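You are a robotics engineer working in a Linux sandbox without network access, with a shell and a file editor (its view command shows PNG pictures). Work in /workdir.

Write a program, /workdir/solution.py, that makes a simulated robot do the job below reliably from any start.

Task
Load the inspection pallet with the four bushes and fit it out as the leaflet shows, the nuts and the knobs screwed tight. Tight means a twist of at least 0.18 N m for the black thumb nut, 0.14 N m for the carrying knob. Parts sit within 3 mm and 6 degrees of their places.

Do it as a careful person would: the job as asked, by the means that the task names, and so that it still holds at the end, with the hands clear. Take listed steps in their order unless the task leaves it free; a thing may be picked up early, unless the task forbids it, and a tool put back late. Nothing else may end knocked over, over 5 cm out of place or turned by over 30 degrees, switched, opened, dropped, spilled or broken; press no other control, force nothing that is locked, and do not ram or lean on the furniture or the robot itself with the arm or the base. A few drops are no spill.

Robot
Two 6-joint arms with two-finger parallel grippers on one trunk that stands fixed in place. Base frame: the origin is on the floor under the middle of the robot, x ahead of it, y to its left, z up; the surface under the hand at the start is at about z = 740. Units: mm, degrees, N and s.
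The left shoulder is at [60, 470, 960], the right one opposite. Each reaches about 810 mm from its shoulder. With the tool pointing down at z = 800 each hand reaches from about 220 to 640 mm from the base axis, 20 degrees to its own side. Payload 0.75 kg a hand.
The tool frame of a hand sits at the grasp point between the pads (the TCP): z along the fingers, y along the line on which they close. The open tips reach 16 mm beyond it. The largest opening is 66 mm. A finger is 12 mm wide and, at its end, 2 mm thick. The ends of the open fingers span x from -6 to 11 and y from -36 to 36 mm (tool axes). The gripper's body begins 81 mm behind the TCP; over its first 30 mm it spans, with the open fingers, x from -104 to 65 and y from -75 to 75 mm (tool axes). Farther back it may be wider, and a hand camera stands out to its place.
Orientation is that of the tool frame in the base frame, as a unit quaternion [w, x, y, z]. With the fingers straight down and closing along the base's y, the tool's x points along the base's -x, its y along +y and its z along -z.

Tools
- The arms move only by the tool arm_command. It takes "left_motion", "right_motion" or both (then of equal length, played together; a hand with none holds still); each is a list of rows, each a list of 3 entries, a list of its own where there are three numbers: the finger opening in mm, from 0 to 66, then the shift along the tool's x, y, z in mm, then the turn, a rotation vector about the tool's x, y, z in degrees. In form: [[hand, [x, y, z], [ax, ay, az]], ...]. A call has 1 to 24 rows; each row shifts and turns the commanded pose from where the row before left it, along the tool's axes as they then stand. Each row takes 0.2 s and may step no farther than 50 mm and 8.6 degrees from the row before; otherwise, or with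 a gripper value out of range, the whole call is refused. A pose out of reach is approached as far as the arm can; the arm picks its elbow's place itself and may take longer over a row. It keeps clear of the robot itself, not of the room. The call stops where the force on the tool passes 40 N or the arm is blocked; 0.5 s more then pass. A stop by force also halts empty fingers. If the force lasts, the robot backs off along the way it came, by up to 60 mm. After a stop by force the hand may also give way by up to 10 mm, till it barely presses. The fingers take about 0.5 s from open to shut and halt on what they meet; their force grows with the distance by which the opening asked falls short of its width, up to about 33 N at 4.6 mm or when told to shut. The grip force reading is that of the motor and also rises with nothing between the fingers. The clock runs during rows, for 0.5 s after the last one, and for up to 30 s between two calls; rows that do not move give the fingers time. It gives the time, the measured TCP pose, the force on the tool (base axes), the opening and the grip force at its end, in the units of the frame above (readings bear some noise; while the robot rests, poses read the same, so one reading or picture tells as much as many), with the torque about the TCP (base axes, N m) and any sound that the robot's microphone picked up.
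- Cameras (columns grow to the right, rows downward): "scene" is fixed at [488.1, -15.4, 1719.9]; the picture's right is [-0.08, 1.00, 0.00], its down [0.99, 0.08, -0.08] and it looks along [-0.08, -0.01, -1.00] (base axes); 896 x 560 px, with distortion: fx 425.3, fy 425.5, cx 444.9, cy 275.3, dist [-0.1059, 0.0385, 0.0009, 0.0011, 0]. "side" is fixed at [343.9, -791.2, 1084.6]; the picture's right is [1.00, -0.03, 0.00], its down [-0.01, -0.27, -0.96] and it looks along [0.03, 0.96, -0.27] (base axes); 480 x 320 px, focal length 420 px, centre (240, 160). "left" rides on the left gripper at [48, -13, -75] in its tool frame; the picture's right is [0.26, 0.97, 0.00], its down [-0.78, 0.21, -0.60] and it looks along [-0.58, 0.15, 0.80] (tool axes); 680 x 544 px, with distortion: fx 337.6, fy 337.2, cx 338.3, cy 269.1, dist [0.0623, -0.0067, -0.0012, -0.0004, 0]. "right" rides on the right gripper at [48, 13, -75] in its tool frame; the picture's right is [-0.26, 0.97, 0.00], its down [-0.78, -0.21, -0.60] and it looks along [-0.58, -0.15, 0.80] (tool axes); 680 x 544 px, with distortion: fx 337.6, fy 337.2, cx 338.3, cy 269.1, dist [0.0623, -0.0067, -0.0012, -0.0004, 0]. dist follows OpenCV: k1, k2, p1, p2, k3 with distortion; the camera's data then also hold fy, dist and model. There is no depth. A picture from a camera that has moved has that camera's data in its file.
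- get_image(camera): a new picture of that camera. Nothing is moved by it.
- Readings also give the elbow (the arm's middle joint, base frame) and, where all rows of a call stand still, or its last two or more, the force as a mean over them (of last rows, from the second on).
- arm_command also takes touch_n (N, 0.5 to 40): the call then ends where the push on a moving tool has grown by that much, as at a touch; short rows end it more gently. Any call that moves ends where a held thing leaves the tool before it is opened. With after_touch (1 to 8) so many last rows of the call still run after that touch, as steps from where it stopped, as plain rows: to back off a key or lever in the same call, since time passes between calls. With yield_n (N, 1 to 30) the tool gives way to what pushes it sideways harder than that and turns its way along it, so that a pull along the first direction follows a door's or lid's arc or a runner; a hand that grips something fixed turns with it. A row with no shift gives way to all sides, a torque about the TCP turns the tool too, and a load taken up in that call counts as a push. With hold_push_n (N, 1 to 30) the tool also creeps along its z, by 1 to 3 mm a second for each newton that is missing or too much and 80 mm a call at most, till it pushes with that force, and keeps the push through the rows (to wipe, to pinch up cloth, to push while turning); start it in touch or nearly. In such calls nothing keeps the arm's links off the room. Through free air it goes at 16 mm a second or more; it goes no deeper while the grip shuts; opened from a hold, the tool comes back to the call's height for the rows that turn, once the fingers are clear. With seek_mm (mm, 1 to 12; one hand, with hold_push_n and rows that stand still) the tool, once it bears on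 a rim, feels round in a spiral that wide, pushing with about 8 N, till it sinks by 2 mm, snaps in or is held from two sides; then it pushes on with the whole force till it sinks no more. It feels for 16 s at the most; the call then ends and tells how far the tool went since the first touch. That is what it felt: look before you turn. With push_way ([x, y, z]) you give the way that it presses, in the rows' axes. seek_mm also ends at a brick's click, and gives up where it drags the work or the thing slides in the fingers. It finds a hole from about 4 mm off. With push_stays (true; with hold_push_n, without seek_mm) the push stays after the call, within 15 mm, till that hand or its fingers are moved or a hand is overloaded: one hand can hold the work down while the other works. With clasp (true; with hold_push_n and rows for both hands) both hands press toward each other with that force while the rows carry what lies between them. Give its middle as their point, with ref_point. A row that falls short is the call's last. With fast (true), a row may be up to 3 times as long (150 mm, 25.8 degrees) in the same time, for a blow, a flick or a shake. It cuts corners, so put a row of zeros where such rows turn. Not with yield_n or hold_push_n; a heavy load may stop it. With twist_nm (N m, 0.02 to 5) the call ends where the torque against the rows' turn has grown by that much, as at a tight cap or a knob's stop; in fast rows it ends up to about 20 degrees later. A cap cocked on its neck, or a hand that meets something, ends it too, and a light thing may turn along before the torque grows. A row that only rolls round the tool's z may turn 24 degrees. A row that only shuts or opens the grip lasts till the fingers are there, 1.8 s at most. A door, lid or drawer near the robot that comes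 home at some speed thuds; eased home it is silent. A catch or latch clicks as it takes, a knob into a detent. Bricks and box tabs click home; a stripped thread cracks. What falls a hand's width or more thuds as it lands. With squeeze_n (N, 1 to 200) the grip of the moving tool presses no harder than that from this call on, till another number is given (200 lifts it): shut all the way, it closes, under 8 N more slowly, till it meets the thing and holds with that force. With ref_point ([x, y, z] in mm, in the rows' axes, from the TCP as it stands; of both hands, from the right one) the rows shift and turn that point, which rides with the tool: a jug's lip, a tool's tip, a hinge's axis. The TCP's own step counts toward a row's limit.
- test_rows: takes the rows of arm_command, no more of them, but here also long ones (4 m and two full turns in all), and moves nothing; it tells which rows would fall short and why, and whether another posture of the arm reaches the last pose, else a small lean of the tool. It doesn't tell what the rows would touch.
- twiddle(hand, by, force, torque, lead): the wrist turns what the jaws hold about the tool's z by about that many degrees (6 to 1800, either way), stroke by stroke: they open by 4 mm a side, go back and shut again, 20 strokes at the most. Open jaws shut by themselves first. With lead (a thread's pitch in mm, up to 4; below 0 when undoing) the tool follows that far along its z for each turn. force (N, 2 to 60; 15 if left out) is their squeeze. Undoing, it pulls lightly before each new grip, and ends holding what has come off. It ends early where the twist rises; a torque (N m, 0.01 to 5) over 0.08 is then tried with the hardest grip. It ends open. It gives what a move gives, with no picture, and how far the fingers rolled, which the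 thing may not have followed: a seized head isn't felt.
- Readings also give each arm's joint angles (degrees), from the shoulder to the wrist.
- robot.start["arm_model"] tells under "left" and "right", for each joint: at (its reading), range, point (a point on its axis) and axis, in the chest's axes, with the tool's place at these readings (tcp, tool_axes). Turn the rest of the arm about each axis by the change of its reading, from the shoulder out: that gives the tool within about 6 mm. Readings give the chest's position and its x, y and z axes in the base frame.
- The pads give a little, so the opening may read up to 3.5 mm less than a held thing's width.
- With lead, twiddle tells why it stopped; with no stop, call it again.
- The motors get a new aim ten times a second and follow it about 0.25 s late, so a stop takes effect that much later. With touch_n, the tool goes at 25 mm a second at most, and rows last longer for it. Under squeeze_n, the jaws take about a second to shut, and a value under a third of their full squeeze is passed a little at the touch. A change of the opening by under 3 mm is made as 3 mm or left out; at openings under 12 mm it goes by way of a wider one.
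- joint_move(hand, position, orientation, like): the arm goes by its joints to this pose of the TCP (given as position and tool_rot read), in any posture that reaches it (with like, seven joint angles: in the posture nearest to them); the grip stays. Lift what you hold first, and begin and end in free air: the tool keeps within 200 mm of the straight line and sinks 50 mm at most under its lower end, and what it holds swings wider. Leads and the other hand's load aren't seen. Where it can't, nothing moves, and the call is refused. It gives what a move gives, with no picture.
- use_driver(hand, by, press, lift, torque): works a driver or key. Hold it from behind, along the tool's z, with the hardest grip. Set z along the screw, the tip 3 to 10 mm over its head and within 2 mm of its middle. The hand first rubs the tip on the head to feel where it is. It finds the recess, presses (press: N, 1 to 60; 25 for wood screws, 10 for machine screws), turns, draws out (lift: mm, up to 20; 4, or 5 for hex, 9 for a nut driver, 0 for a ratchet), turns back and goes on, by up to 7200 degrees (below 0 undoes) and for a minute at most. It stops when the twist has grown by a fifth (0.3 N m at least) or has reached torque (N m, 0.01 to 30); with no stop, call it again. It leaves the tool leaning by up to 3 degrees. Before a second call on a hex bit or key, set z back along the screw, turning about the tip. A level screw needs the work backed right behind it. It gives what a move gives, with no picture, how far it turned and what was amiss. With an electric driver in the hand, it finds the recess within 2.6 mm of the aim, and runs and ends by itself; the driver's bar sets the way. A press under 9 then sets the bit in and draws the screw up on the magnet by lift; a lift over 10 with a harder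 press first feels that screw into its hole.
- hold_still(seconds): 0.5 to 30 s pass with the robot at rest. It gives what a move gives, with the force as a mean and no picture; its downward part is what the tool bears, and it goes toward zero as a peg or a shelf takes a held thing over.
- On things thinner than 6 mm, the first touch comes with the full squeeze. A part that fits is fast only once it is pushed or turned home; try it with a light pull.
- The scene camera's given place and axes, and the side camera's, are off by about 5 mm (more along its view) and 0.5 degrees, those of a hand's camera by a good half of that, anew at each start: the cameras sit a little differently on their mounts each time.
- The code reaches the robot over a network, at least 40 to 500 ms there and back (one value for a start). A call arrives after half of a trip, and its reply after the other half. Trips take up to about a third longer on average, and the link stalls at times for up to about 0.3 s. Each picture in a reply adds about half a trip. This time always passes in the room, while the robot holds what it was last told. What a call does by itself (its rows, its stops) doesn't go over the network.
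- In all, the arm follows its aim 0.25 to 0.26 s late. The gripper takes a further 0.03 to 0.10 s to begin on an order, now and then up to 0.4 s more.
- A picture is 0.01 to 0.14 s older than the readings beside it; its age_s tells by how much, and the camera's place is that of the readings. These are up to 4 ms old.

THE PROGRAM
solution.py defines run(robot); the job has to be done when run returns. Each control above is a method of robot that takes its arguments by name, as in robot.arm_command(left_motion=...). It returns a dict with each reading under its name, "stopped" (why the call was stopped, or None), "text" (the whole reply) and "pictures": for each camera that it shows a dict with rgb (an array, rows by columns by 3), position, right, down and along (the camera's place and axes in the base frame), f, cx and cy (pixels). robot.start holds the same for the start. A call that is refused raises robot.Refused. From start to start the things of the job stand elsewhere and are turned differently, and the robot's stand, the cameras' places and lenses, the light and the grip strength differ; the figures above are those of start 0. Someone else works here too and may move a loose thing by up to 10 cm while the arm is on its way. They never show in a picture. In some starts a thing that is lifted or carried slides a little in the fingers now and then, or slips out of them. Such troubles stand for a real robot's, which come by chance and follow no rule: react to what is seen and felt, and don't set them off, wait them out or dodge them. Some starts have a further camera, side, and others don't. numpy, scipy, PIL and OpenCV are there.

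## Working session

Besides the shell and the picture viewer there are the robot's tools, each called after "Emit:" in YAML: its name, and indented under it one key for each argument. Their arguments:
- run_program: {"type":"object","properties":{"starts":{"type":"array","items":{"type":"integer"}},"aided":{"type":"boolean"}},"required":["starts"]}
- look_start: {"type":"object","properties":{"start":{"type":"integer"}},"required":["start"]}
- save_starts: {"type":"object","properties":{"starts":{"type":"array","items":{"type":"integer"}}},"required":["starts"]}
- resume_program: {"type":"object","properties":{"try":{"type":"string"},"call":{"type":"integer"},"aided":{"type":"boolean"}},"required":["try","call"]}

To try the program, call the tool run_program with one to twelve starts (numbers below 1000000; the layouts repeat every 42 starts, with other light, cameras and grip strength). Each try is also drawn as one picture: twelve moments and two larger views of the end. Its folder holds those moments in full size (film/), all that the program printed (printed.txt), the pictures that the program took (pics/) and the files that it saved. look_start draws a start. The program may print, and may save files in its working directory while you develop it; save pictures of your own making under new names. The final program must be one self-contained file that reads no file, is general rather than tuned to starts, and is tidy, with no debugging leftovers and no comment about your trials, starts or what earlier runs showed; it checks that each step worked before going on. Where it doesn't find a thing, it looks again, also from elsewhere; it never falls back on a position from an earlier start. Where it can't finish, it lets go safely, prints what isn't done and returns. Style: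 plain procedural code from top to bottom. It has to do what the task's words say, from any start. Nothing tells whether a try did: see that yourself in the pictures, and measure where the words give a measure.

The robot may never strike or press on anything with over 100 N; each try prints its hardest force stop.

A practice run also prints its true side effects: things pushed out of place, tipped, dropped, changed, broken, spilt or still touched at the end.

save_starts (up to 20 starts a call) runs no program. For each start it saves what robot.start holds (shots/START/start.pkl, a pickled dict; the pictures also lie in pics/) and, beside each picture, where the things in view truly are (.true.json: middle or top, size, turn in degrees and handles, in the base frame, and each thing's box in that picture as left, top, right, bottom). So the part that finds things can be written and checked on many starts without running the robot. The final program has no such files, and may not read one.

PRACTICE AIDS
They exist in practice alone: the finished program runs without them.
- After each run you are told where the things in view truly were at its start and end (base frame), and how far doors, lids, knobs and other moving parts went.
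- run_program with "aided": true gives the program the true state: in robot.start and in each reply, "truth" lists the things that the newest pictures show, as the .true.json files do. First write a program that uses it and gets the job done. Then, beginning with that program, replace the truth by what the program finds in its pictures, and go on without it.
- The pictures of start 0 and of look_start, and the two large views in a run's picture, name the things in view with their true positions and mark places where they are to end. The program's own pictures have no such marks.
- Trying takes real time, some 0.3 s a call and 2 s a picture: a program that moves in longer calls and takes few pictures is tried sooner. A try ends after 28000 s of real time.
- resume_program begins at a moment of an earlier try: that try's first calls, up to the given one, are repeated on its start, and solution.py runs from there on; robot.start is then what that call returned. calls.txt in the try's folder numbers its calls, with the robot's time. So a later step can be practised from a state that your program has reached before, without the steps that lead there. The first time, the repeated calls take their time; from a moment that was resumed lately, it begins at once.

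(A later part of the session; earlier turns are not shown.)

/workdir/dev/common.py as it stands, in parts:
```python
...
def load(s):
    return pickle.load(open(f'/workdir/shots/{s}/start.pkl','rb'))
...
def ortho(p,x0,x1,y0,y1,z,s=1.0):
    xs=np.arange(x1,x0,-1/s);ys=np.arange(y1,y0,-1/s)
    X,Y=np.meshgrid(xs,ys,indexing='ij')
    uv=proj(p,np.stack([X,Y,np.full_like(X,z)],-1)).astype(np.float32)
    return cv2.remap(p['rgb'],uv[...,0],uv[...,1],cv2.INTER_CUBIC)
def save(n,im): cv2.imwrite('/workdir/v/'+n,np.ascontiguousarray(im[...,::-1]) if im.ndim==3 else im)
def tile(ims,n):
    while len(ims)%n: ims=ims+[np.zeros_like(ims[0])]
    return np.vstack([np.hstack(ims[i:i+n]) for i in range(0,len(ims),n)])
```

```bash
cd /workdir; cat src/20_edges.py; cat dev/S.py dev/common.py dev/lib0.py
```

```text
# ---------------------------------------------------------------- fitting shapes to pictures

def view_of(picture, pose=None):
    """A picture with its lens and the camera's pose (columns: right, down, along)."""
    if pose is None:
        pose = frame(picture["position"], np.array([picture[k] for k in ("right", "down", "along")]).T)
    return {"pose": pose, "rgb": cv2.GaussianBlur(picture["rgb"].astype(np.float32), (0, 0), 0.7),
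            "focal": np.array([picture["f"], picture.get("fy", picture["f"])]),
            "centre": np.array([picture["cx"], picture["cy"]]), "dist": picture.get("dist", np.zeros(5)),
            "hidden": np.zeros(picture["rgb"].shape[:2], np.uint8)}


def project(view, points):
    local = (np.asarray(points, float) - view["pose"][:3, 3]) @ view["pose"][:3, :3]
    depth = np.maximum(local[..., 2], 0.55 * np.hypot(local[..., 0], local[..., 1]) + 1e-6)
    x, y = local[..., 0] / depth, local[..., 1] / depth
    k1, k2, p1, p2, k3 = view["dist"]
    r = x * x + y * y
    gain = 1 + r * (k1 + r * (k2 + r * k3))
    bent = np.stack([x * gain + 2 * p1 * x * y + p2 * (r + 2 * x * x),
                     y * gain + 2 * p2 * x * y + p1 * (r + 2 * y * y)], -1)
    return bent * view["focal"] + view["centre"]


def sample(image, pixels, outside=0):
    return cv2.remap(image, pixels.astype(np.float32), None, cv2.INTER_LINEAR,
                     borderMode=cv2.BORDER_CONSTANT, borderValue=outside)


def blot(mask, view, points, margin=2):
    """Mark the outline round the points in the mask."""
    hull = cv2.convexHull(project(view, points).round().astype(np.int32))
    cv2.fillConvexPoly(mask, hull, 255)
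    cv2.polylines(mask, [hull], True, 255, 2 * margin)


def edges(points, along, outward, channel, signed=True):
    """Edge samples as rows: point, tangent, outward way, channel that falls outwards, whether it must fall."""
    columns = [np.broadcast_to(np.asarray(c, float), np.shape(points)) for c in (points, along, outward, channel)]
    return np.hstack(columns + [np.full((len(points), 1), float(signed))])


def circle_edges(centre, radius, channel, count=36, signed=True):
    out = ring(count)
    return edges(centre + radius * out, np.cross((0, 0, 1), out), out, channel, signed)


def line_edges(start, end, outward, channel, count, signed=True):
    way = np.subtract(end, start)
    return edges(start + np.outer((np.arange(count) + 0.5) / count, way), way / norm(way), outward, channel, signed)


def flank_edges(foot, radius, height, eye, channel, count):
    """The two flanks of an upright cylinder as the eye sees them."""
    towards = (eye - foot) * (1, 1, 0)
    far = max(norm(towards), radius + 0.1)
    sides = []
    for sign in (1, -1):
        out = turn((0, 0, sign * np.degrees(np.arccos(radius / far)))) @ towards / max(norm(towards), 1e-6)
        sides.append(line_edges(foot + radius * out, foot + radius * out + (0, 0, height), out, channel, count))
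    return np.vstack(sides)


def moved_edges(pose, model):
    axes = pose[:3, :3].T
    return np.hstack([carry(pose, model[:, :3]), model[:, 3:6] @ axes, model[:, 6:9] @ axes, model[:, 9:]])


def solid(kind, points):
    """Whether points, in the part's frame, lie inside it."""
    if kind == "clamp":
        return (np.abs(points - (0, 0, 5)) < (24.7, 8.7, 4.8)).all(-1)
    radius, height = np.array(PROFILE[kind]).T
    return norm(points[..., :2], axis=-1) < np.interp(points[..., 2], height, radius, left=0, right=0) - 0.15


def unblocked(kind, model, eye, outline):
    """The samples that the part itself does not hide; with outline, only those on its silhouette."""
    rays = eye - model[:, :3]
    rays /= norm(rays, axis=1)[:, None]
    steps = np.geomspace(1.0, 40, 16)
    steps = np.r_[steps, -steps] if outline else steps
    return model[~solid(kind, model[:, None, :3] + steps[:, None] * rays[:, None]).any(1)]


def part_edges(kind, eye):
    """The edges of a part that show from the eye, both in the part's frame."""
    up = np.array([0.0, 0.0, 1.0])
    outline, inner = [], []
    if kind == "clamp":
        for sign in (1, -1):
            for z in (0.2, 9.8):
                outline.append(line_edges((-22, 8.8 * sign, z), (22, 8.8 * sign, z), (0, sign, z - 5), RED, 24))
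                outline.append(line_edges((24.8 * sign, -6.5, z), (24.8 * sign, 6.5, z), (sign, 0, z - 5), RED, 14))
        inner.append(circle_edges(9.4 * up, BORE["clamp"], -RED, 28))
    elif kind == "ball":
        towards = eye - BALL_Z * up
        far = norm(towards)
        facing = Rotation.align_vectors([towards], [up])[0].as_matrix()
        limb = circle_edges(up * BALL_R ** 2 / far, BALL_R * np.sqrt(1 - (BALL_R / far) ** 2), LIGHT, 56)
        outline.append(moved_edges(frame(BALL_Z * up, facing), limb))
        radius, height = PROFILE[kind][4]
        inner.append(circle_edges(height * up, radius, LIGHT, 44))
        inner.append(circle_edges(0 * up, radius, LIGHT, 36, signed=False))
    elif kind == "bush":
        inner.append(circle_edges(21.8 * up, 21.8, LIGHT, 72))
        inner.append(circle_edges(21.3 * up, BORE["bush"], -LIGHT, 40))
    else:
        channel = {"mandrel": BLUE, "knob": YELLOW, "nut": -LIGHT}[kind]
        profile = PROFILE[kind]
        for radius, height in profile:
            outline.append(circle_edges(height * up, radius, channel, int(4 * radius)))
        for (radius, low), (next_radius, high) in zip(profile, profile[1:]):
            if radius == next_radius:
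                outline.append(flank_edges(low * up, radius, high - low, eye, channel, int(0.7 * (high - low)) + 1))
        if kind == "nut":
            inner.append(circle_edges(14 * up, BORE["nut"], -LIGHT, 24))
        else:
            inner += [circle_edges(profile[i][1] * up, profile[i][0], LIGHT, 36, signed=False)
                      for i in ((-1, 4) if kind == "mandrel" else (-1, -2))]
    seen = [unblocked(kind, np.vstack(group), eye, group is outline) for group in (outline, inner) if group]
    if outline and kind != "ball":
        rim = seen[0]
        across = np.cross(rim[:, 3:6], eye - rim[:, :3])
        middle = (0, 0, 5) if kind == "clamp" else rim[:, :3] * up
        rim[:, 6:9] = across * np.sign((across * (rim[:, :3] - middle)).sum(1))[:, None] / norm(across, axis=1)[:, None]
    return np.vstack(seen)


def edge_pixels(view, model, hidden):
    """Where the samples fall in the picture, their outward normals there and whether they can be seen."""
    at = project(view, model[:, :3])
    along = project(view, model[:, :3] + 0.1 * model[:, 3:6]) - at
    normal = along[:, ::-1] * (1, -1) / (norm(along, axis=1)[:, None] + 1e-12)
    normal *= np.sign(((project(view, model[:, :3] + 0.1 * model[:, 6:9]) - at) * normal).sum(1))[:, None]
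    inside = ((at > 4) & (at < np.array(hidden.shape[::-1]) - 5)).all(1)
    return at, normal, inside & (sample(hidden, at[None], 255)[0] == 0)


def find_edges(view, model, at, normal, reach, hidden):
    """For each sample, the offset along its normal of the likeliest edge within reach, and its strength."""
    steps = np.arange(-reach - 1.5, reach + 1.6, 0.5)
    line = at[:, None] + steps[:, None] * normal[:, None]
    side = (normal[:, ::-1] * (1, -1))[:, None]
    line = np.clip(line, 1, np.array(hidden.shape[::-1]) - 2)
    colours = sum(sample(view["rgb"], line + k * side) for k in (-1, 0, 1)) / 3
    level = (colours * model[:, None, 9:12]).sum(-1)
    fall = level[:, :-2] - level[:, 2:]
    fall = np.where(model[:, 12:] > 0, fall, np.abs(fall))
    before, here, after = fall[:, :-2], fall[:, 1:-1], fall[:, 2:]
    peak = (here >= before) & (here > after) & (sample(hidden, line[:, 2:-2], 255) == 0)
    merit = peak * np.maximum(here, 0) / (np.abs(here) + 8) * np.exp(-0.5 * (steps[2:-2] / reach) ** 2)
    pick = np.arange(len(at)), merit.argmax(1)
    fine = 0.25 * (before[pick] - after[pick]) / np.minimum(before[pick] - 2 * here[pick] + after[pick], -1e-6)
    return steps[2:-2][pick[1]] + np.clip(fine, -0.5, 0.5), here[pick] * peak[pick]


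def fit_edges(view, shape, pose, pivot, spread, hidden, change=np.zeros(6), reaches=(9, 6, 4, 2.5, 2, 2)):
    """Move a shape from its expected pose onto the edges in the picture.

    shape(eye) gives the samples in the shape's frame; spread is the covariance of the twist about the pivot.
    """
    prior = inv(spread)
    result = {"pose": pose, "change": change, "spread": spread, "hits": 0, "share": 0.0, "merit": -1e9}
    for reach in reaches:
        now = twist(change, pivot) @ pose
        model = moved_edges(now, shape(carry(inv(now), view["pose"][:3, 3])))
        if len(model) < 12:
            return result
        at, normal, seen = edge_pixels(view, model, hidden)
        if seen.sum() < 12:
            return result
        model, at, normal = model[seen], at[seen], normal[seen]
        offset, strength = find_edges(view, model, at, normal, reach, hidden)
        slope = np.stack([((project(view, model[:, :3] + 0.05 * e) - at) * normal).sum(1) / 0.05
                          for e in np.eye(3)], 1)
        slope = np.hstack([slope, np.radians(np.cross(model[:, :3] - pivot - change[:3], slope))])
        trust = np.clip((strength - 1.0) / 4, 0, 1)
        step = np.zeros(6)
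        for scale in (1.0, 0.5, 0.3, 0.25):
            miss = offset - slope @ step
            weight = trust / (1 + (miss / (scale * reach)) ** 2) ** 2 / max(0.8, 0.3 * reach) ** 2
            knowledge = (slope.T * weight) @ slope + prior
            step = np.linalg.solve(knowledge, slope.T @ (weight * offset) - prior @ change)
        change = change + step
    hits = (np.abs(offset - slope @ step) < 1.0) & (strength > 2.0)
    view["drawn"] = view.get("drawn", [])  # DBG
    return {"pose": twist(change, pivot) @ pose, "change": change, "spread": inv(knowledge),
            "marks": (at + offset[:, None] * normal, hits, at, normal),  # DBG
            "hits": int(hits.sum()), "share": hits.mean(), "merit": hits.sum() - 0.5 * change @ prior @ change}
import glob
for _f in sorted(glob.glob('/workdir/src/[0-9]*.py')): exec(compile(open(_f).read(),_f,'exec'))
import pickle, json, numpy as np, cv2
def load(s):
    return pickle.load(open(f'/workdir/shots/{s}/start.pkl','rb'))
def truth(s,cam='scene'):
    return json.load(open(f'/workdir/shots/{s}/pics/000_{cam}.true.json'))['things']
def proj(p,P):
    P=np.asarray(P,float)
    R=np.array([p['right'],p['down'],p['along']])
    q=(P-np.array(p['position']))@R.T
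    x=q[...,0]/q[...,2];y=q[...,1]/q[...,2]
    if 'dist' in p:
        k1,k2,p1,p2,k3=p['dist']
        r=x*x+y*y
        g=1+k1*r+k2*r*r+k3*r**3
        x,y=x*g+2*p1*x*y+p2*(r+2*x*x),y*g+p1*(r+2*y*y)+2*p2*x*y
    return np.stack([p['f']*x+p['cx'],p.get('fy',p['f'])*y+p['cy']],-1)
def ortho(p,x0,x1,y0,y1,z,s=1.0):
    xs=np.arange(x1,x0,-1/s);ys=np.arange(y1,y0,-1/s)
    X,Y=np.meshgrid(xs,ys,indexing='ij')
    uv=proj(p,np.stack([X,Y,np.full_like(X,z)],-1)).astype(np.float32)
    return cv2.remap(p['rgb'],uv[...,0],uv[...,1],cv2.INTER_CUBIC)
def save(n,im): cv2.imwrite('/workdir/v/'+n,np.ascontiguousarray(im[...,::-1]) if im.ndim==3 else im)
def tile(ims,n):
    while len(ims)%n: ims=ims+[np.zeros_like(ims[0])]
    return np.vstack([np.hstack(ims[i:i+n]) for i in range(0,len(ims),n)])
import numpy as np, cv2, pickle, time
from scipy.spatial.transform import Rotation as Rot
DOWN=np.diag([-1.,1,-1])
S={}
def quat(q): return Rot.from_quat([q[1],q[2],q[3],q[0]]).as_matrix()
def rv(v): return Rot.from_rotvec(np.radians(v)).as_matrix()
def lg(R): return np.degrees(Rot.from_matrix(R).as_rotvec())
def init(robot):
    S['robot']=robot; S['r']=robot.start; S['n']=0
    for h in('left','right'): S[h]=pose(h)
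def pose(h): return np.array(S['r'][h+'_position'],float),quat(S['r'][h+'_tool_rot'])
def rows_to(h,p,R,g,step=40,ang=8):
    p0,R0=S[h]; p=np.array(p,float)
    w=lg(R0.T@R)
    n=int(max(1,np.ceil(np.linalg.norm(p-p0)/step),np.ceil(np.linalg.norm(w)/ang)))
    out=[];Rc=R0
    for i in range(n):
        out.append([g,(Rc.T@(p-p0)/n).tolist(),(w/n).tolist()]); Rc=Rc@rv(w/n)
    S[h]=(p,R)
    return out
def goto(h,p,R,g=66,step=40,wait=0,**k):
    rows=rows_to(h,p,R,g,step)+[[g,[0,0,0],[0,0,0]]]*wait
    for i in range(0,len(rows),24):
        t=time.time()
        S['r']=S['robot'].arm_command(**{h+'_motion':rows[i:i+24]},**k)
    show(h,time.time()-t)
    return S['r']
def show(h,dt=0):
    r=S['r'];p,R=pose(h)
    print('t',r['time'],h,'cmd',S[h][0].round(1),'err',(p-S[h][0]).round(1),lg(R@S[h][1].T).round(2),'F',r[h+'_ft_force'],'T',r[h+'_wrist_torque'],'g',r[h+'_opening'],r[h+'_grip_force'],r['stopped'],list(r.get('pictures',{})),round(dt,2))
def pic(c,name=None):
    r=S['robot'].get_image(camera=c)
    S['n']+=1
    pickle.dump((r,{k:v for k,v in S['r'].items() if k!='pictures'}),open(f"p{S['n']:03d}_{name or c}.pkl",'wb'))
    return r['pictures'][c]
SH={'left':np.array([60,470,960.]),'right':np.array([60,-470,960.])}
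def ori(yaw,lean): return rv([0,0,yaw])@rv([0,-lean,0])@DOWN
def az(h,p): return np.degrees(np.arctan2(p[1]-SH[h][1],p[0]-60))
def reach(h,p,R): return np.linalg.norm(np.array(p)-199.7*R[:,2]-SH[h])
def auto(h,p,dyaw=0,lean=0,lim=592):
    for l in np.arange(lean,70):
        R=ori(az(h,p)+dyaw,l)
        if reach(h,p,R)<lim: return R
    return None
def extra(r):
    return [l for l in r['text'].split('\n') if not l.startswith(('left_','right_','chest','time'))]
L1=np.hypot(300,59.55);AL=np.degrees(np.arctan2(59.55,300))
def ik(h,p,R):
    w=np.array(p)-199.7*R[:,2]-SH[h]; d=np.linalg.norm(w)
    b=np.arccos(np.clip((d*d-L1*L1-9e4)/(600*L1),-1,1))
    q1=np.degrees(np.arctan2(w[1],w[0])); q3=np.degrees(b)+AL
    q2=np.degrees(np.arctan2(np.hypot(*w[:2]),w[2])-np.arctan2(300*np.sin(b),L1+300*np.cos(b)))-AL
    return np.r_[q1,q2,q3,Rot.from_matrix((rv([0,0,q1])@rv([0,q2+q3,0])).T@R).as_euler('ZYZ',degrees=True)]
def fk(h,q):
    R=rv([0,0,q[0]])@rv([0,q[1],0]); p=SH[h]+R@[59.55,0,300]
    R=R@rv([0,q[2],0]); p=p+R@[0,0,300]
    R=R@rv([0,0,q[3]])@rv([0,q[4],0]); p=p+R@[0,0,199.7]
    return p,R@rv([0,0,q[5]])
LOG=[]
import builtins
def print(*a):
    with open('log.txt','a') as f: builtins.print(*a,file=f)
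def show(h,dt=0):
    r=S['r'];p,R=pose(h)
    LOG.append((h,S[h],{k:v for k,v in r.items() if k not in('pictures','truth')})); pickle.dump(LOG,open('log.pkl','wb'))
    print('t',r['time'],h,'cmd',S[h][0].round(1),'err',(p-S[h][0]).round(1),'dq',(ik(h,p,R)-ik(h,*S[h])).round(2),'F',r[h+'_ft_force'],'T',r[h+'_wrist_torque'],'g',r[h+'_opening'],r[h+'_grip_force'],r['stopped'],[e for e in extra(r) if 'allow' not in e])
def pic(c,name=None):
    r=S['robot'].get_image(camera=c); LOG.append(('pic',c))
    return r['pictures'][c]
np.set_printoptions(suppress=True,linewidth=200)
```

```bash
cd /workdir; cat dev/vis0.py dev/geo1.py dev/fing.py dev/shape.py dev/mont.py; cat solution.py | tail -50; cat shots/3/pics/000_scene.true.json | head -c 5000
```

```text
from common import *
from kin import *
import glob
from scipy.optimize import least_squares
def cam(f):
    p=json.load(open(f[:-4]+'.json'));p['rgb']=cv2.imread(f)[...,::-1].copy()
    p['L']=np.log(cv2.GaussianBlur(p['rgb'].astype(np.float32).mean(2),(0,0),0.7)+25);return p
def moved(p,x,piv=None):
    q=dict(p);R=rv(x[3:]);c=np.array(p['position']);piv=c if piv is None else piv
    q['position']=piv+R@(c-piv)+x[:3]
    for k in('right','down','along'):q[k]=R@p[k]
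    return q
def samp(im,uv): return cv2.remap(im,uv[...,0].astype(np.float32),uv[...,1].astype(np.float32),cv2.INTER_LINEAR,borderMode=cv2.BORDER_REPLICATE)
def model(g):
    a,b,c,d,r,r2,W=g;Lh=117.1
    P=[];N=[]
    t=np.arange(20)*2*np.pi/20;e=np.stack([np.cos(t),np.sin(t)],1)
    for h,rr in [((-a,-b),r2),((-a,b),r2),((a,-b),r2),((-c,-d),r),((-c,d),r),((c,-d),r),((c,d),r)]:
        P.append(h+rr*e);N.append(-e)
    for s in(1,-1):
        u=np.arange(-112,113,4.);P.append(np.stack([u,u*0+s*W],1));N.append(np.tile([0,s],(len(u),1)))
        u=np.arange(-64,65,4.);P.append(np.stack([u*0+s*Lh,u],1));N.append(np.tile([s,0],(len(u),1)))
    P=np.vstack(P);N=np.vstack(N);z=np.zeros((len(P),1))
    return np.hstack([P,z]),np.hstack([N,z])
def normals(q,P,N):
    uv=proj(q,P);T=np.cross([0,0,1],N);t=proj(q,P+0.1*T)-uv;n=np.stack([t[:,1],-t[:,0]],1);n/=np.linalg.norm(n,axis=1)[:,None]
    n*=np.sign(((proj(q,P+0.1*N)-uv)*n).sum(1))[:,None];return uv,n
def vis(q,P,uv,mask):
    z=(P-q['position'])@q['along'];dist=np.linalg.norm(P-q['position'],axis=1)
    return (z>0.55*dist)&(uv[:,0]>3)&(uv[:,0]<676)&(uv[:,1]>3)&(uv[:,1]<540)&(samp(mask,uv[None])[0]==0)
def measure(q,P,N,W,mask):
    uv,n=normals(q,P,N);ok=vis(q,P,uv,mask);s=np.arange(-W-1,W+1.01,0.5)
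    pr=samp(q['L'],uv[:,None]+s[None,:,None]*n[:,None]);g=pr[:,2:]-pr[:,:-2];s=s[1:-1]
    k=(np.minimum(g,0.15+0.2*g)*np.exp(-0.5*(s/W)**2))[:,1:-1].argmax(1)+1;i=np.arange(len(P))
    a,b,c=g[i,k-1],g[i,k],g[i,k+1];off=s[k]+0.5*np.clip(0.5*(a-c)/np.minimum(a-2*b+c,-1e-6),-1,1)
    return uv+off[:,None]*n,n,ok&(b>0.03),ok
def track(p,x,P,N,mask,piv,Ws=(12,8,5,3,2)):
    for W in Ws:
        m,n,ok,v=measure(moved(p,x,piv),P,N,W,mask)
        f=lambda x:np.r_[((proj(moved(p,x,piv),P[ok])-m[ok])*n[ok]).sum(1),x/[30,30,30,10,10,10]]
        r=least_squares(f,x,loss='cauchy',f_scale=W/4,max_nfev=8);x=r.x
    e=r.fun[:-6]
    return x,(np.abs(e)<1).sum(),v.sum(),np.median(np.abs(e)) if len(e) else 9,(m,n,ok)
def fmask(fs):
    mx=np.sort([cv2.imread(f).max(2) for f in fs],0)[-1]
    return cv2.dilate((mx<72).astype(np.uint8),np.ones((9,9),np.uint8))
from vis0 import *
g=[100,52,42,36,6.15,5.2,69.1];rng=np.random.default_rng(0);obs=[]
for run,c,yaw in [('005_start25',[459,-15,758],-90),('005_start17',[468,-31,758],-86),('005_start1',[480,-9,758],-84)]:
  Rp=rv([0,0,yaw]);P,N=model(g);P=P@Rp.T+c;N=N@Rp.T
  for h in('right','left'):
    fs=sorted(glob.glob(f'../runs/{run}/pics/*{h}.png'));mask=fmask(fs);x0=np.zeros(6)
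    for k,f in enumerate(fs[:13 if h=='right' else 8]):
        p=cam(f);piv=np.array(p['position'])+90*np.array(p['along'])
        best=max((track(p,x0+(j>0)*rng.normal(size=6)*[4,4,4,2,2,2],P,N,mask,piv) for j in range(30 if k<2 else 8)),key=lambda t:t[1]*(abs(t[0]).max()<25))
        x,n,v,e,o=best
        if n>0.7*v and abs(x).max()<25: x0=x;obs.append((p,piv,x,o,Rp,c))
        print(run[4:],f[-13:-4],piv.round(0),x.round(1),n,v,round(e,2))
pickle.dump(obs,open('obs.pkl','wb'))
def res(z):
    P0,_=model(z[:7]);o=[]
    for i,(p,piv,x,(m,n,ok),Rp,c) in enumerate(obs):
        o.append(((proj(moved(p,z[7+6*i:13+6*i],piv),P0[ok]@Rp.T+c)-m[ok])*n[ok]).sum(1))
    return np.concatenate(o)
obs=obs[1::3]
r=least_squares(res,np.r_[g,np.concatenate([o[2] for o in obs])],loss='cauchy',f_scale=0.5,max_nfev=15);print(r.x[:7])
from vis0 import *
np.set_printoptions(suppress=True,linewidth=200)
def toolcam(s,h,f):
    d=load(s);p=cam(f);q=d['pictures'][h];R=np.array(d['arm_model'][h]['tool_axes']).T;t=np.array(d[h+'_position'])
    p['position']=R.T@(q['position']-t)
    for k in('right','down','along'):p[k]=R.T@q[k]
    p['L']=cv2.GaussianBlur(p['rgb'].astype(np.float32).mean(2),(0,0),0.7)
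    return p
import sys;SG=int(sys.argv[1])
if __name__=='__main__':
  for s in ():
    for h in('left','right'):
        p=toolcam(s,h,f'../shots/{s}/pics/000_{h}.png');print(s,h,p['position'].round(2),p['right'].round(4),p['along'].round(4),p['f'],p['cx'],p['cy'],p['dist'])
  p=toolcam(6,'right','../shots/6/pics/000_right.png')
  for nm,O in dict(A=[(-33,216,214),(-22,252,206),(33,455,151),(22,412,161)],B=[(-33,231,242),(-22,265,237),(-7,313,229),(33,455,184),(22,413,192)],Jn=[(14,593,191),(7,521,205),(22,679,172)],Jf=[(-22,100,320),(-14,135,308),(-7,170,298)]).items():
    r=least_squares(lambda P:np.concatenate([proj(p,P+[0,y,0])-[u,v] for y,u,v in O]),[0,0,0]);print(nm,r.x.round(1),r.fun.std())
  def lines(g,op):
    xa,toe,xb,zb,xb2,y0,t,xj,yj=g;za=15.5;P=[];T=[]
    for s in(1,-1):
        y=s*(op/2+y0);A=np.array([xa,y,za]);B=np.array([xb,y,zb]);B2=np.array([xb2,y+s*toe,-40]);Ao=A+[0,s*t,0];J=np.array([xj,y+s*yj,-30])
        for a,b,ts in((B2,B,np.linspace(0.1,0.95,16)),(B,A,np.linspace(.15,.85,8)),(Ao,J,np.linspace(.04,.7,16))):
            P.append(a+ts[:,None]*(b-a));T.append(np.tile(s*(b-a)/np.linalg.norm(b-a),(len(ts),1)))
    return np.vstack(P),np.vstack(T)
  data=[]
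  for s in(6,11,27):
    for h in('right','left'):
        fs=sorted(glob.glob(f'../runs/006_start{s}/pics/*{h}.png'))
        L=pickle.load(open(f'../runs/006_start{s}/log.pkl','rb'));ops=[L[i-1][2][h+'_opening'] for i,l in enumerate(L) if l==('pic',h)]
        data.append([(toolcam(s,h,f),o) for f,o in zip(fs[:5],[66]+ops)])
  g=np.array([10,0,0,15.5,-14,0,2,21,19.]);X=np.zeros((6,6))
  def meas(q,g,op,W):
    P,T=lines(g,op);uv=proj(q,P);t=proj(q,P+.1*T)-uv;n=-np.stack([t[:,1],-t[:,0]],1)*SG;n/=np.linalg.norm(n,axis=1)[:,None]
    s=np.arange(-W-1,W+1.01,0.5);pr=samp(q['L'],uv[:,None]+s[None,:,None]*n[:,None]);gr=pr[:,2:]-pr[:,:-2];s=s[1:-1]
    k=(gr/(pr[:,:-2]+10)**(0.7 if W>3 else 0))[:,1:-1].argmax(1)+1;i=np.arange(len(P))
    a,b,c=gr[i,k-1],gr[i,k],gr[i,k+1];off=s[k]+0.5*np.clip(0.5*(a-c)/np.minimum(a-2*b+c,-1e-6),-1,1)
    return uv+off[:,None]*n,n,(b>8)&(uv[:,0]>5)&(uv[:,0]<675)&(uv[:,1]<538)
  for W in(20,15,12,8,5,3,2,2):
    M=[[meas(moved(p,X[i]),g,o,W) for p,o in D] for i,D in enumerate(data)]
    def res(z):
        o=[(z[9:].reshape(6,6)/[3,3,3,.3,.3,.3]).ravel()*.5]
        for i,D in enumerate(data):
            for (p,op),(m,n,ok) in zip(D,M[i]): o.append(((proj(moved(p,z[9+6*i:15+6*i]),lines(z[:9],op)[0])-m)*n).sum(1)[ok])
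        return np.concatenate(o)
    r=least_squares(res,np.r_[g,X.ravel()],loss='cauchy',f_scale=W/5,max_nfev=25);g=r.x[:9];X=r.x[9:].reshape(6,6)
    print(W,g.round(2),np.median(abs(r.fun)),(abs(r.fun)<1).mean())
  print(X.round(2))

  ims=[]
  for i in(0,3):
    for p,o in data[i][0:4:3]:
        im=(255*(p['rgb']/255.)**.6).astype(np.uint8)
        for u in proj(moved(p,X[i]),lines(g,o)[0]):cv2.circle(im,tuple(u.round().astype(int).tolist()),1,(255,0,0),-1)
        ims.append(im)
  save('m.png',tile(ims,2))
import S,json,sys
from S import *
from common import save,tile
np.set_printoptions(suppress=True,linewidth=200,precision=2)
D='../runs/005_start17/pics/'
def V(n,h='right'):
    p=json.load(open(D+n+f'_{h}.json'));p['rgb']=cv2.imread(D+n+f'_{h}.png')[...,::-1].copy();v=view_of(p)
    piv=v['pose'][:3,3]+90*v['pose'][:3,2];v['pose']=twist(np.array([-4,5,-3.5,-.6,-2.3,2.5] if h=='right' else [-3.3,2.4,-1,-.9,-1,1.6]),piv)@v['pose'];return v
C=[('mandrel','037',(363,-276,759)),('mandrel','039',(363,-276,759)),('mandrel','039',(416,-268,759)),('knob','044',(345,-135,740)),('knob','046',(345,-135,740)),('ball','051',(470,-260,759)),('ball','053',(470,-260,759)),('clamp','058',(324,-15,740,37)),('clamp','060',(324,-15,740,37))]
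import glob
fl=[f[-12:-9] for f in sorted(glob.glob(D+'*left.png'))][-4:]
C+=[('bush',fl[0],(347,154,740)),('bush',fl[1],(347,154,740)),('nut',fl[2],(417,181,740)),('nut',fl[3],(417,181,740))]
ims=[];rng=np.random.default_rng(0)
for k,n,p in C:
    v=V(n,'left' if n in fl else 'right');T=upright(*p);sp=np.diag([5,5,3,.7,.7,3])**2
    r=max((fit_edges(v,lambda e:part_edges(k,e),T,T[:3,3],sp,v['hidden'],np.r_[rng.normal(size=2)*4,0,0,0,0]) for i in range(10)),key=lambda r:r['merit'])
    print(k,n,r['change'],r['hits'],round(r['share'],2),np.sqrt(np.diag(r['spread'])))
    m,hit,at,_=r['marks'];c=(at.max(0)+at.min(0))/2;w=int((at.max(0)-at.min(0)).max()+16);s=450/w
    im=cv2.warpAffine((255*(v['rgb']/255)**.7).astype(np.uint8),np.array([[s,0,225-s*c[0]],[0,s,225-s*c[1]]]),(450,450),flags=cv2.INTER_CUBIC)
    for a,h in zip(at,hit):cv2.circle(im,tuple(((a-c)*s+225).round().astype(int).tolist()),2,(0,255,0) if h else (255,0,255),-1)
    ims.append(im)
save('m.png',tile(ims[:2]+ims[3:],4))
import sys,glob,cv2,numpy as np
from common import tile
n=int(sys.argv[1]); sc=float(sys.argv[2]); fs=sys.argv[3:]
ims=[]
for f in fs:
    im=cv2.imread(f)
    if im.shape[0]==544: im=np.ascontiguousarray(im[::-1,::-1])
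    im=cv2.resize(im,(int(680*sc),int(544*sc)) if ims==[] and im.shape[0]==544 else (ims[0].shape[1::-1] if ims else (int(im.shape[1]*sc),int(im.shape[0]*sc))),interpolation=cv2.INTER_AREA if sc<1 else cv2.INTER_CUBIC)
    cv2.putText(im,f.split('/')[-1][:-4],(5,18),0,0.55,(0,255,255),1)
    ims.append(im)
cv2.imwrite('/workdir/v/m.png',tile(ims,n))
    print('t',r['time'],h,'cmd',S[h][0].round(1),'err',(p-S[h][0]).round(1),'dq',(ik(h,p,R)-ik(h,*S[h])).round(2),'F',r[h+'_ft_force'],'T',r[h+'_wrist_torque'],'g',r[h+'_opening'],r[h+'_grip_force'],r['stopped'],[e for e in extra(r) if 'allow' not in e])
def pic(c,name=None):
    r=S['robot'].get_image(camera=c); LOG.append(('pic',c))
    return r['pictures'][c]
np.set_printoptions(suppress=True,linewidth=200)
def run(robot):
    init(robot); t0=time.time()
    import os; print(os.getcwd(), os.path.exists('/workdir/dev/lib0.py'))
    T=robot.start['truth']; P=T[0]; c=np.array(P['centre']); c[2]=0; Rp=rv([0,0,P['yaw']])
    for h,s in (('left',1),('right',-1)):
        p=(300,s*430,1000); goto(h,p,auto(h,p))
    pic('scene')
    for h,s in (('left',1),('right',-1)):
        p=c+(40,s*70,900); R=auto(h,p,s*25,35)
        for g in (66,44,28,14,0):
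            goto(h,p,R,g,wait=2); pic(h)
        if h=='left':
            p=(300,s*430,1000); goto(h,p,auto(h,p))
    p=c+(-30,-70,865); R=auto(h,p,lim=580); goto(h,p,R); pic(h)
    q=ik(h,p,R)
    for j in range(6):
        for d in (1.5,0.75,0,-0.75,-1.5,0):
            goto(h,*fk(h,q+np.eye(6)[j]*d*(1 if j<3 else 1.5)))
            if abs(d)==1.5: pic(h)
    for i in range(3):
        S['r']=robot.hold_still(seconds=3); show(h)
    pic(h)
    print('touch')
    p=c+Rp@(75,-35,0)+(0,0,800); R=auto(h,p); goto(h,p,R,0); pic(h)
    goto(h,p-(0,0,45),R,0,step=3,touch_n=4); pic(h)
    goto(h,*S[h],0)
    goto(h,S[h][0]+(0,0,45),R,0)
    print(robot.test_rows(right_motion=[[66,[-600,0,0],[0,0,0]]])['text'])
    def jm(p,R):
        q=Rot.from_matrix(R).as_quat()
        S['r']=robot.joint_move(hand=h,position=list(p),orientation=[q[3],*q[:3]]); S[h]=(np.array(p,float),R); show(h)
    jm(p,R)
    print(robot.test_rows(right_motion=[[66,[-600,0,0],[0,0,0]]])['text'])
    print('press')
    for z in (20,25,30,35,40,45,50): goto(h,p-(0,0,z),R,0,step=5)
    pic(h)
    goto(h,p+(0,0,60),R,0)
    print('drag')
    p=c+Rp@(42,0,0)+(0,0,860); R=auto(h,p,20); goto(h,p,R,40); pic(h)
    p[2]=800; goto(h,p,R,40,step=10); pic(h); goto(h,p,R,0); pic(h)
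    for i in range(6):
        p=p+(-10,-1,0); goto(h,p,R,0,step=4)
    pic(h)
    goto(h,p,R,40); p[2]=880; goto(h,p,R,40); pic(h)
    print('real',time.time()-t0)
{"time_s": 0.0, "things": [{"name": "inspection pallet", "centre": [509.0, -165.0, 777.0], "size": [236.0, 140.0, 73.0], "yaw": -90.0, "tilt": 0, "foot_top_z": [740.0, 813.0], "box": [392, 308, 528, 400]}, {"name": "blue mandrel", "centre": [363.0, -342.0, 764.0], "size": [28.0, 28.0, 33.0], "yaw": 88.0, "tilt": 0, "foot_top_z": [748.0, 781.0], "box": [348, 281, 364, 296]}, {"name": "turned bush", "centre": [429.0, 96.0, 751.0], "size": [44.0, 44.0, 22.0], "yaw": 83.0, "tilt": 0, "foot_top_z": [740.0, 762.0], "box": [575, 281, 601, 305]}, {"name": "blue mandrel", "centre": [361.0, -396.0, 764.0], "size": [28.0, 28.0, 33.0], "yaw": 88.0, "tilt": 0, "foot_top_z": [748.0, 781.0], "box": [320, 283, 336, 299]}, {"name": "turned bush", "centre": [504.0, 92.0, 751.0], "size": [44.0, 44.0, 22.0], "yaw": -108.0, "tilt": 0, "foot_top_z": [740.0, 762.0], "box": [580, 320, 606, 344]}, {"name": "blue mandrel", "centre": [417.0, -344.0, 764.0], "size": [28.0, 28.0, 33.0], "yaw": 88.0, "tilt": 0, "foot_top_z": [748.0, 781.0], "box": [350, 308, 365, 324]}, {"name": "turned bush", "centre": [597.0, 14.0, 751.0], "size": [44.0, 44.0, 22.0], "yaw": -30.0, "tilt": 0, "foot_top_z": [740.0, 762.0], "box": [548, 374, 575, 400]}, {"name": "blue mandrel", "centre": [415.0, -398.0, 764.0], "size": [28.0, 28.0, 33.0], "yaw": 88.0, "tilt": 0, "foot_top_z": [748.0, 781.0], "box": [321, 311, 337, 327]}, {"name": "turned bush", "centre": [440.0, 12.0, 751.0], "size": [44.0, 44.0, 22.0], "yaw": -61.0, "tilt": 0, "foot_top_z": [740.0, 762.0], "box": [533, 292, 558, 317]}, {"name": "datum ball", "centre": [471.0, -346.0, 771.0], "size": [14.0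, 14.0, 46.0], "yaw": 88.0, "tilt": 0, "foot_top_z": [748.0, 794.0], "box": [353, 340, 363, 350]}, {"name": "datum ball", "centre": [469.0, -400.0, 771.0], "size": [14.0, 14.0, 46.0], "yaw": 88.0, "tilt": 0, "foot_top_z": [748.0, 794.0], "box": [324, 342, 334, 352]}, {"name": "datum ball", "centre": [525.0, -349.0, 771.0], "size": [14.0, 14.0, 46.0], "yaw": 88.0, "tilt": 0, "foot_top_z": [748.0, 794.0], "box": [355, 369, 365, 378]}, {"name": "bridge clamp", "centre": [333.0, -168.0, 745.0], "size": [18.0, 50.0, 10.0], "yaw": 100.0, "tilt": 0, "foot_top_z": [740.0, 750.0], "box": [438, 252, 453, 276]}, {"name": "bridge clamp", "centre": [372.0, -53.0, 745.0], "size": [18.0, 50.0, 10.0], "yaw": 30.0, "tilt": 0, "foot_top_z": [740.0, 750.0], "box": [494, 265, 518, 287]}, {"name": "black thumb nut", "centre": [390.0, -245.0, 747.0], "size": [26.0, 26.0, 14.0], "yaw": -4.0, "tilt": 0, "foot_top_z": [740.0, 754.0], "box": [402, 290, 415, 304]}, {"name": "carrying knob", "centre": [445.0, -512.0, 760.0], "size": [28.0, 28.0, 40.0], "yaw": 126.0, "tilt": 0, "foot_top_z": [740.0, 780.0], "box": [261, 334, 279, 351]}]}
```

View /workdir/start0/pics/000_scene.png

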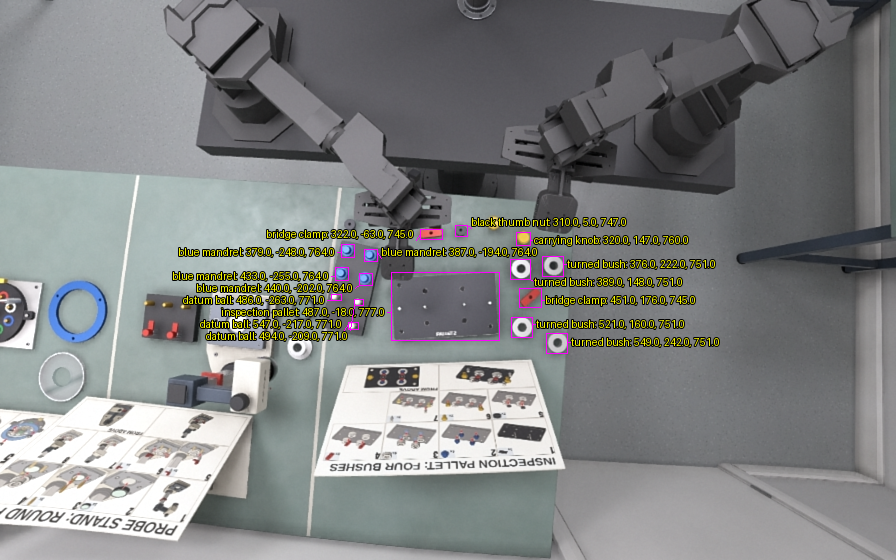

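View /workdir/v/m.png

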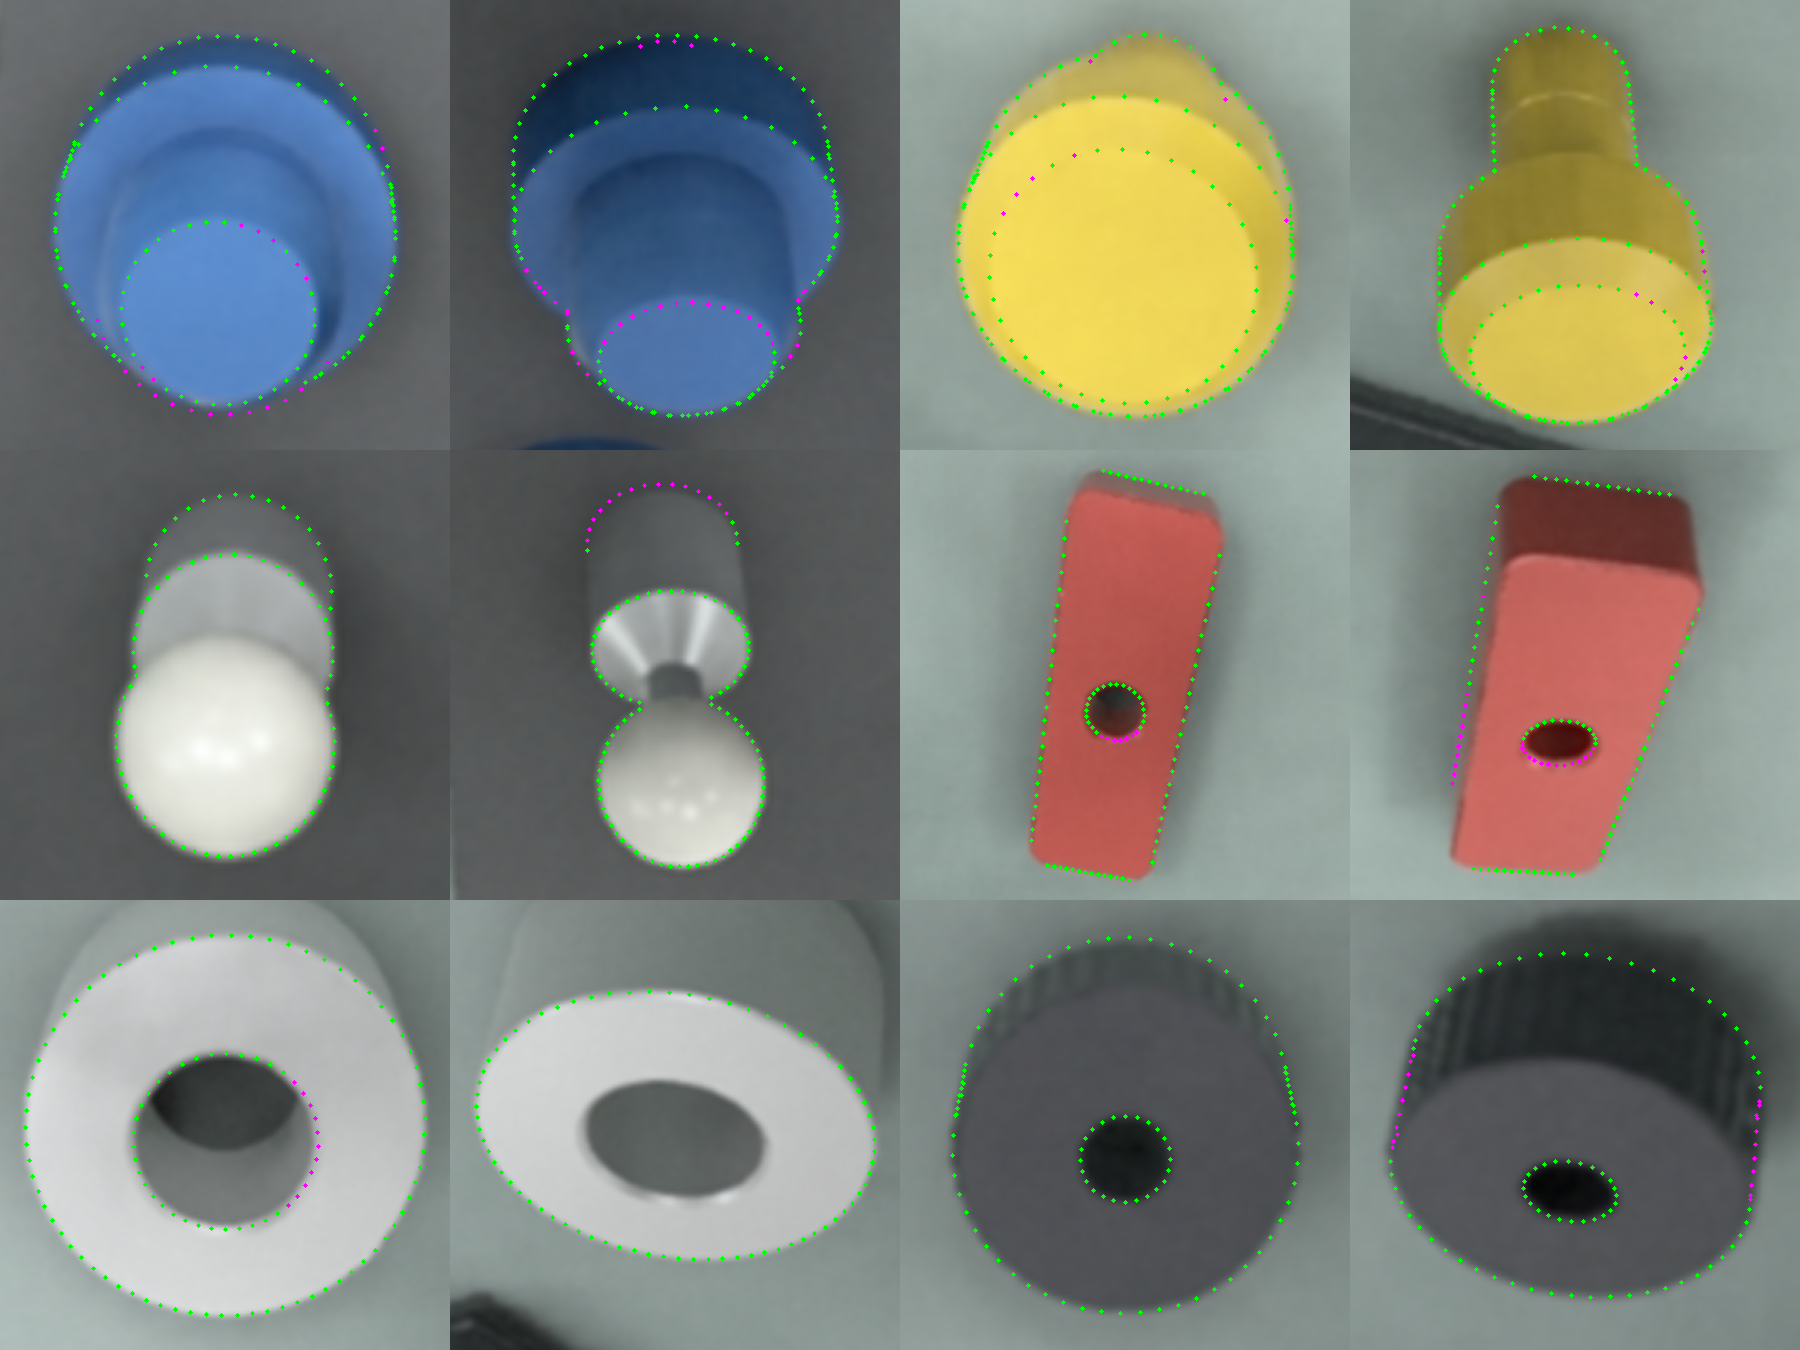

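```bash
cd /workdir/dev; ls ../runs/005_start25/pics | grep png | tr '\n' ' '; echo; ls ../runs/004_start0/pics | grep png | tr '\n' ' '; D=../runs/005_start25/pics; python3 mont.py 3 0.9 $(ls $D/*right.png | sed -n '1p;3p;5p;8p;10p;12p')
```

```text
000_left.png 000_right.png 000_scene.png 000_side.png 003_scene.png 004_side.png 007_right.png 009_right.png 012_right.png 014_right.png 016_right.png 018_right.png 021_right.png 023_right.png 025_right.png 028_right.png 030_right.png 032_right.png 036_right.png 038_right.png 043_right.png 045_right.png 050_right.png 052_right.png 057_right.png 059_right.png 064_right.png 066_right.png 072_left.png 075_left.png 077_left.png 079_left.png 081_left.png 084_left.png 086_left.png 090_left.png 092_left.png 
000_left.png 000_right.png 000_scene.png 000_side.png 005_right.png 008_right.png 010_right.png 012_right.png 014_right.png 017_right.png 019_right.png 021_right.png 022_scene.png 024_right.png 
```

View /workdir/v/m.png

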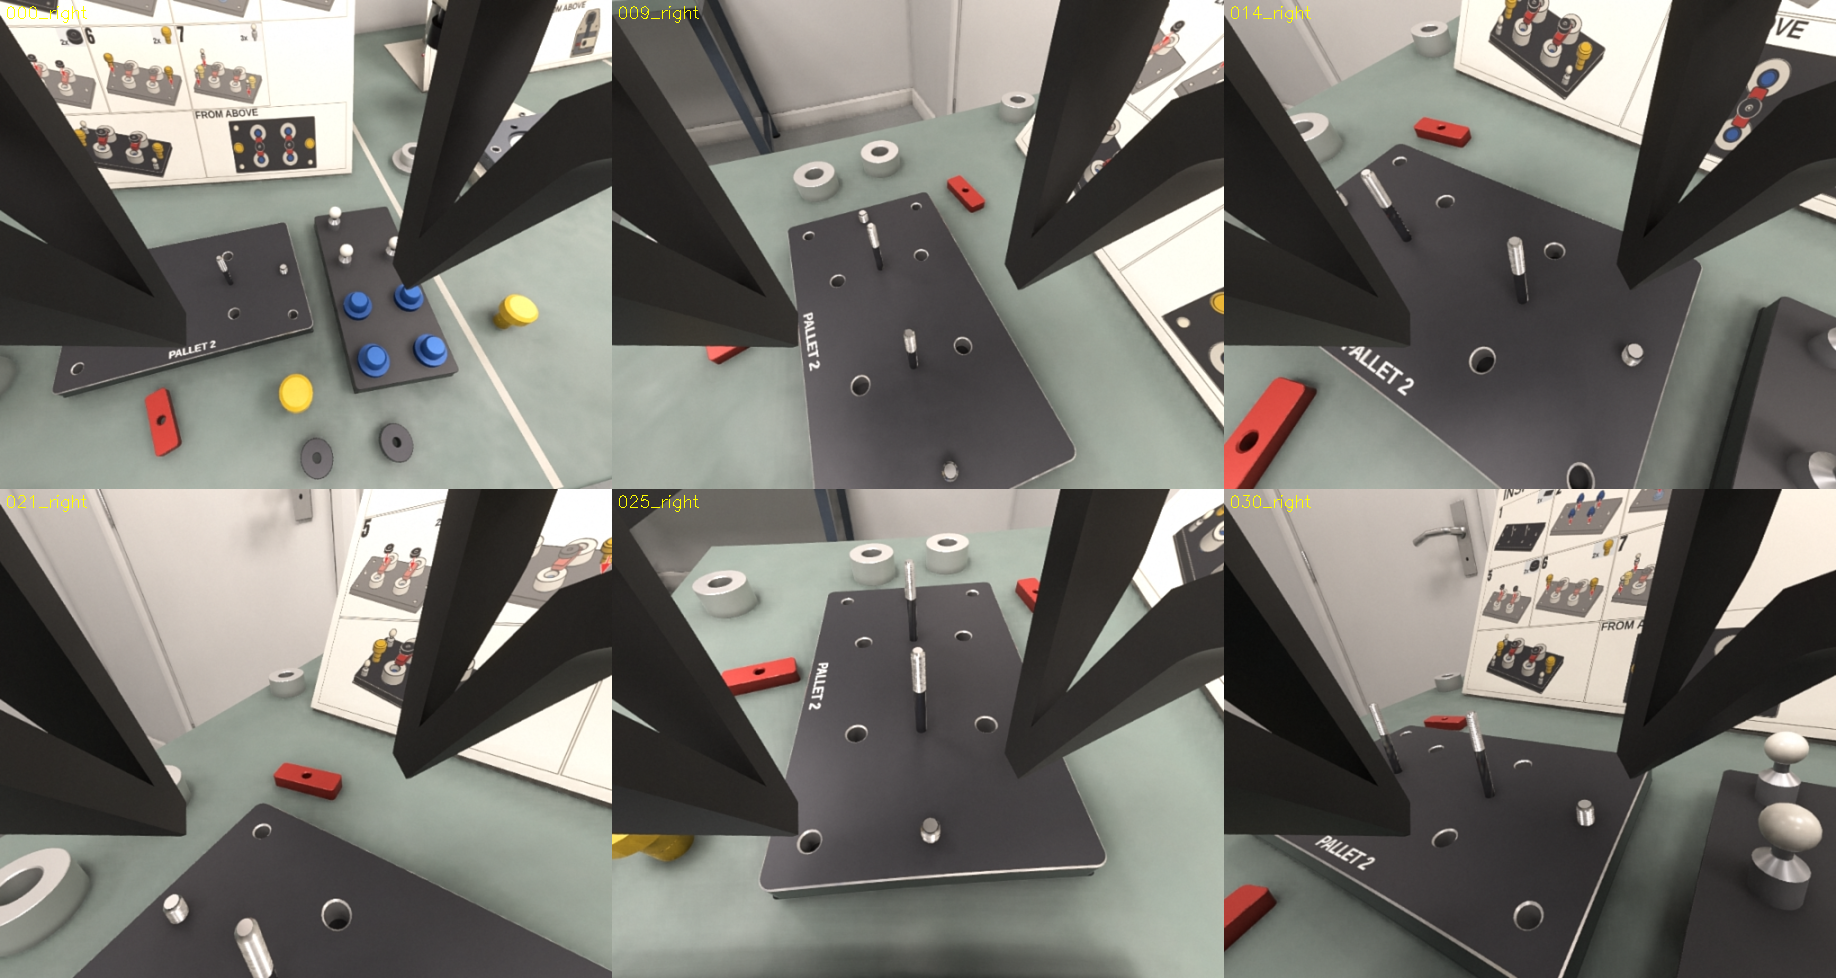

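```bash
cd /workdir/dev; cat > sc0.py <<'E'
from common import *
import sys
ims=[]
for s in map(int,sys.argv[1:]):
    p=load(s)['pictures']['scene']
    im=ortho(p,200,850,-750,450,750,0.5)
    cv2.putText(im,str(s)+' %.2f mm/px'%((p['position'][2]-750)/p['f']),(5,18),0,0.55,(255,255,0),1)
    ims.append(im)
save('m.png',tile(ims,3))
E
python3 sc0.py 1 2 3 4 5 6 7 8 9 10 11 37
```

```text
(no output)
```

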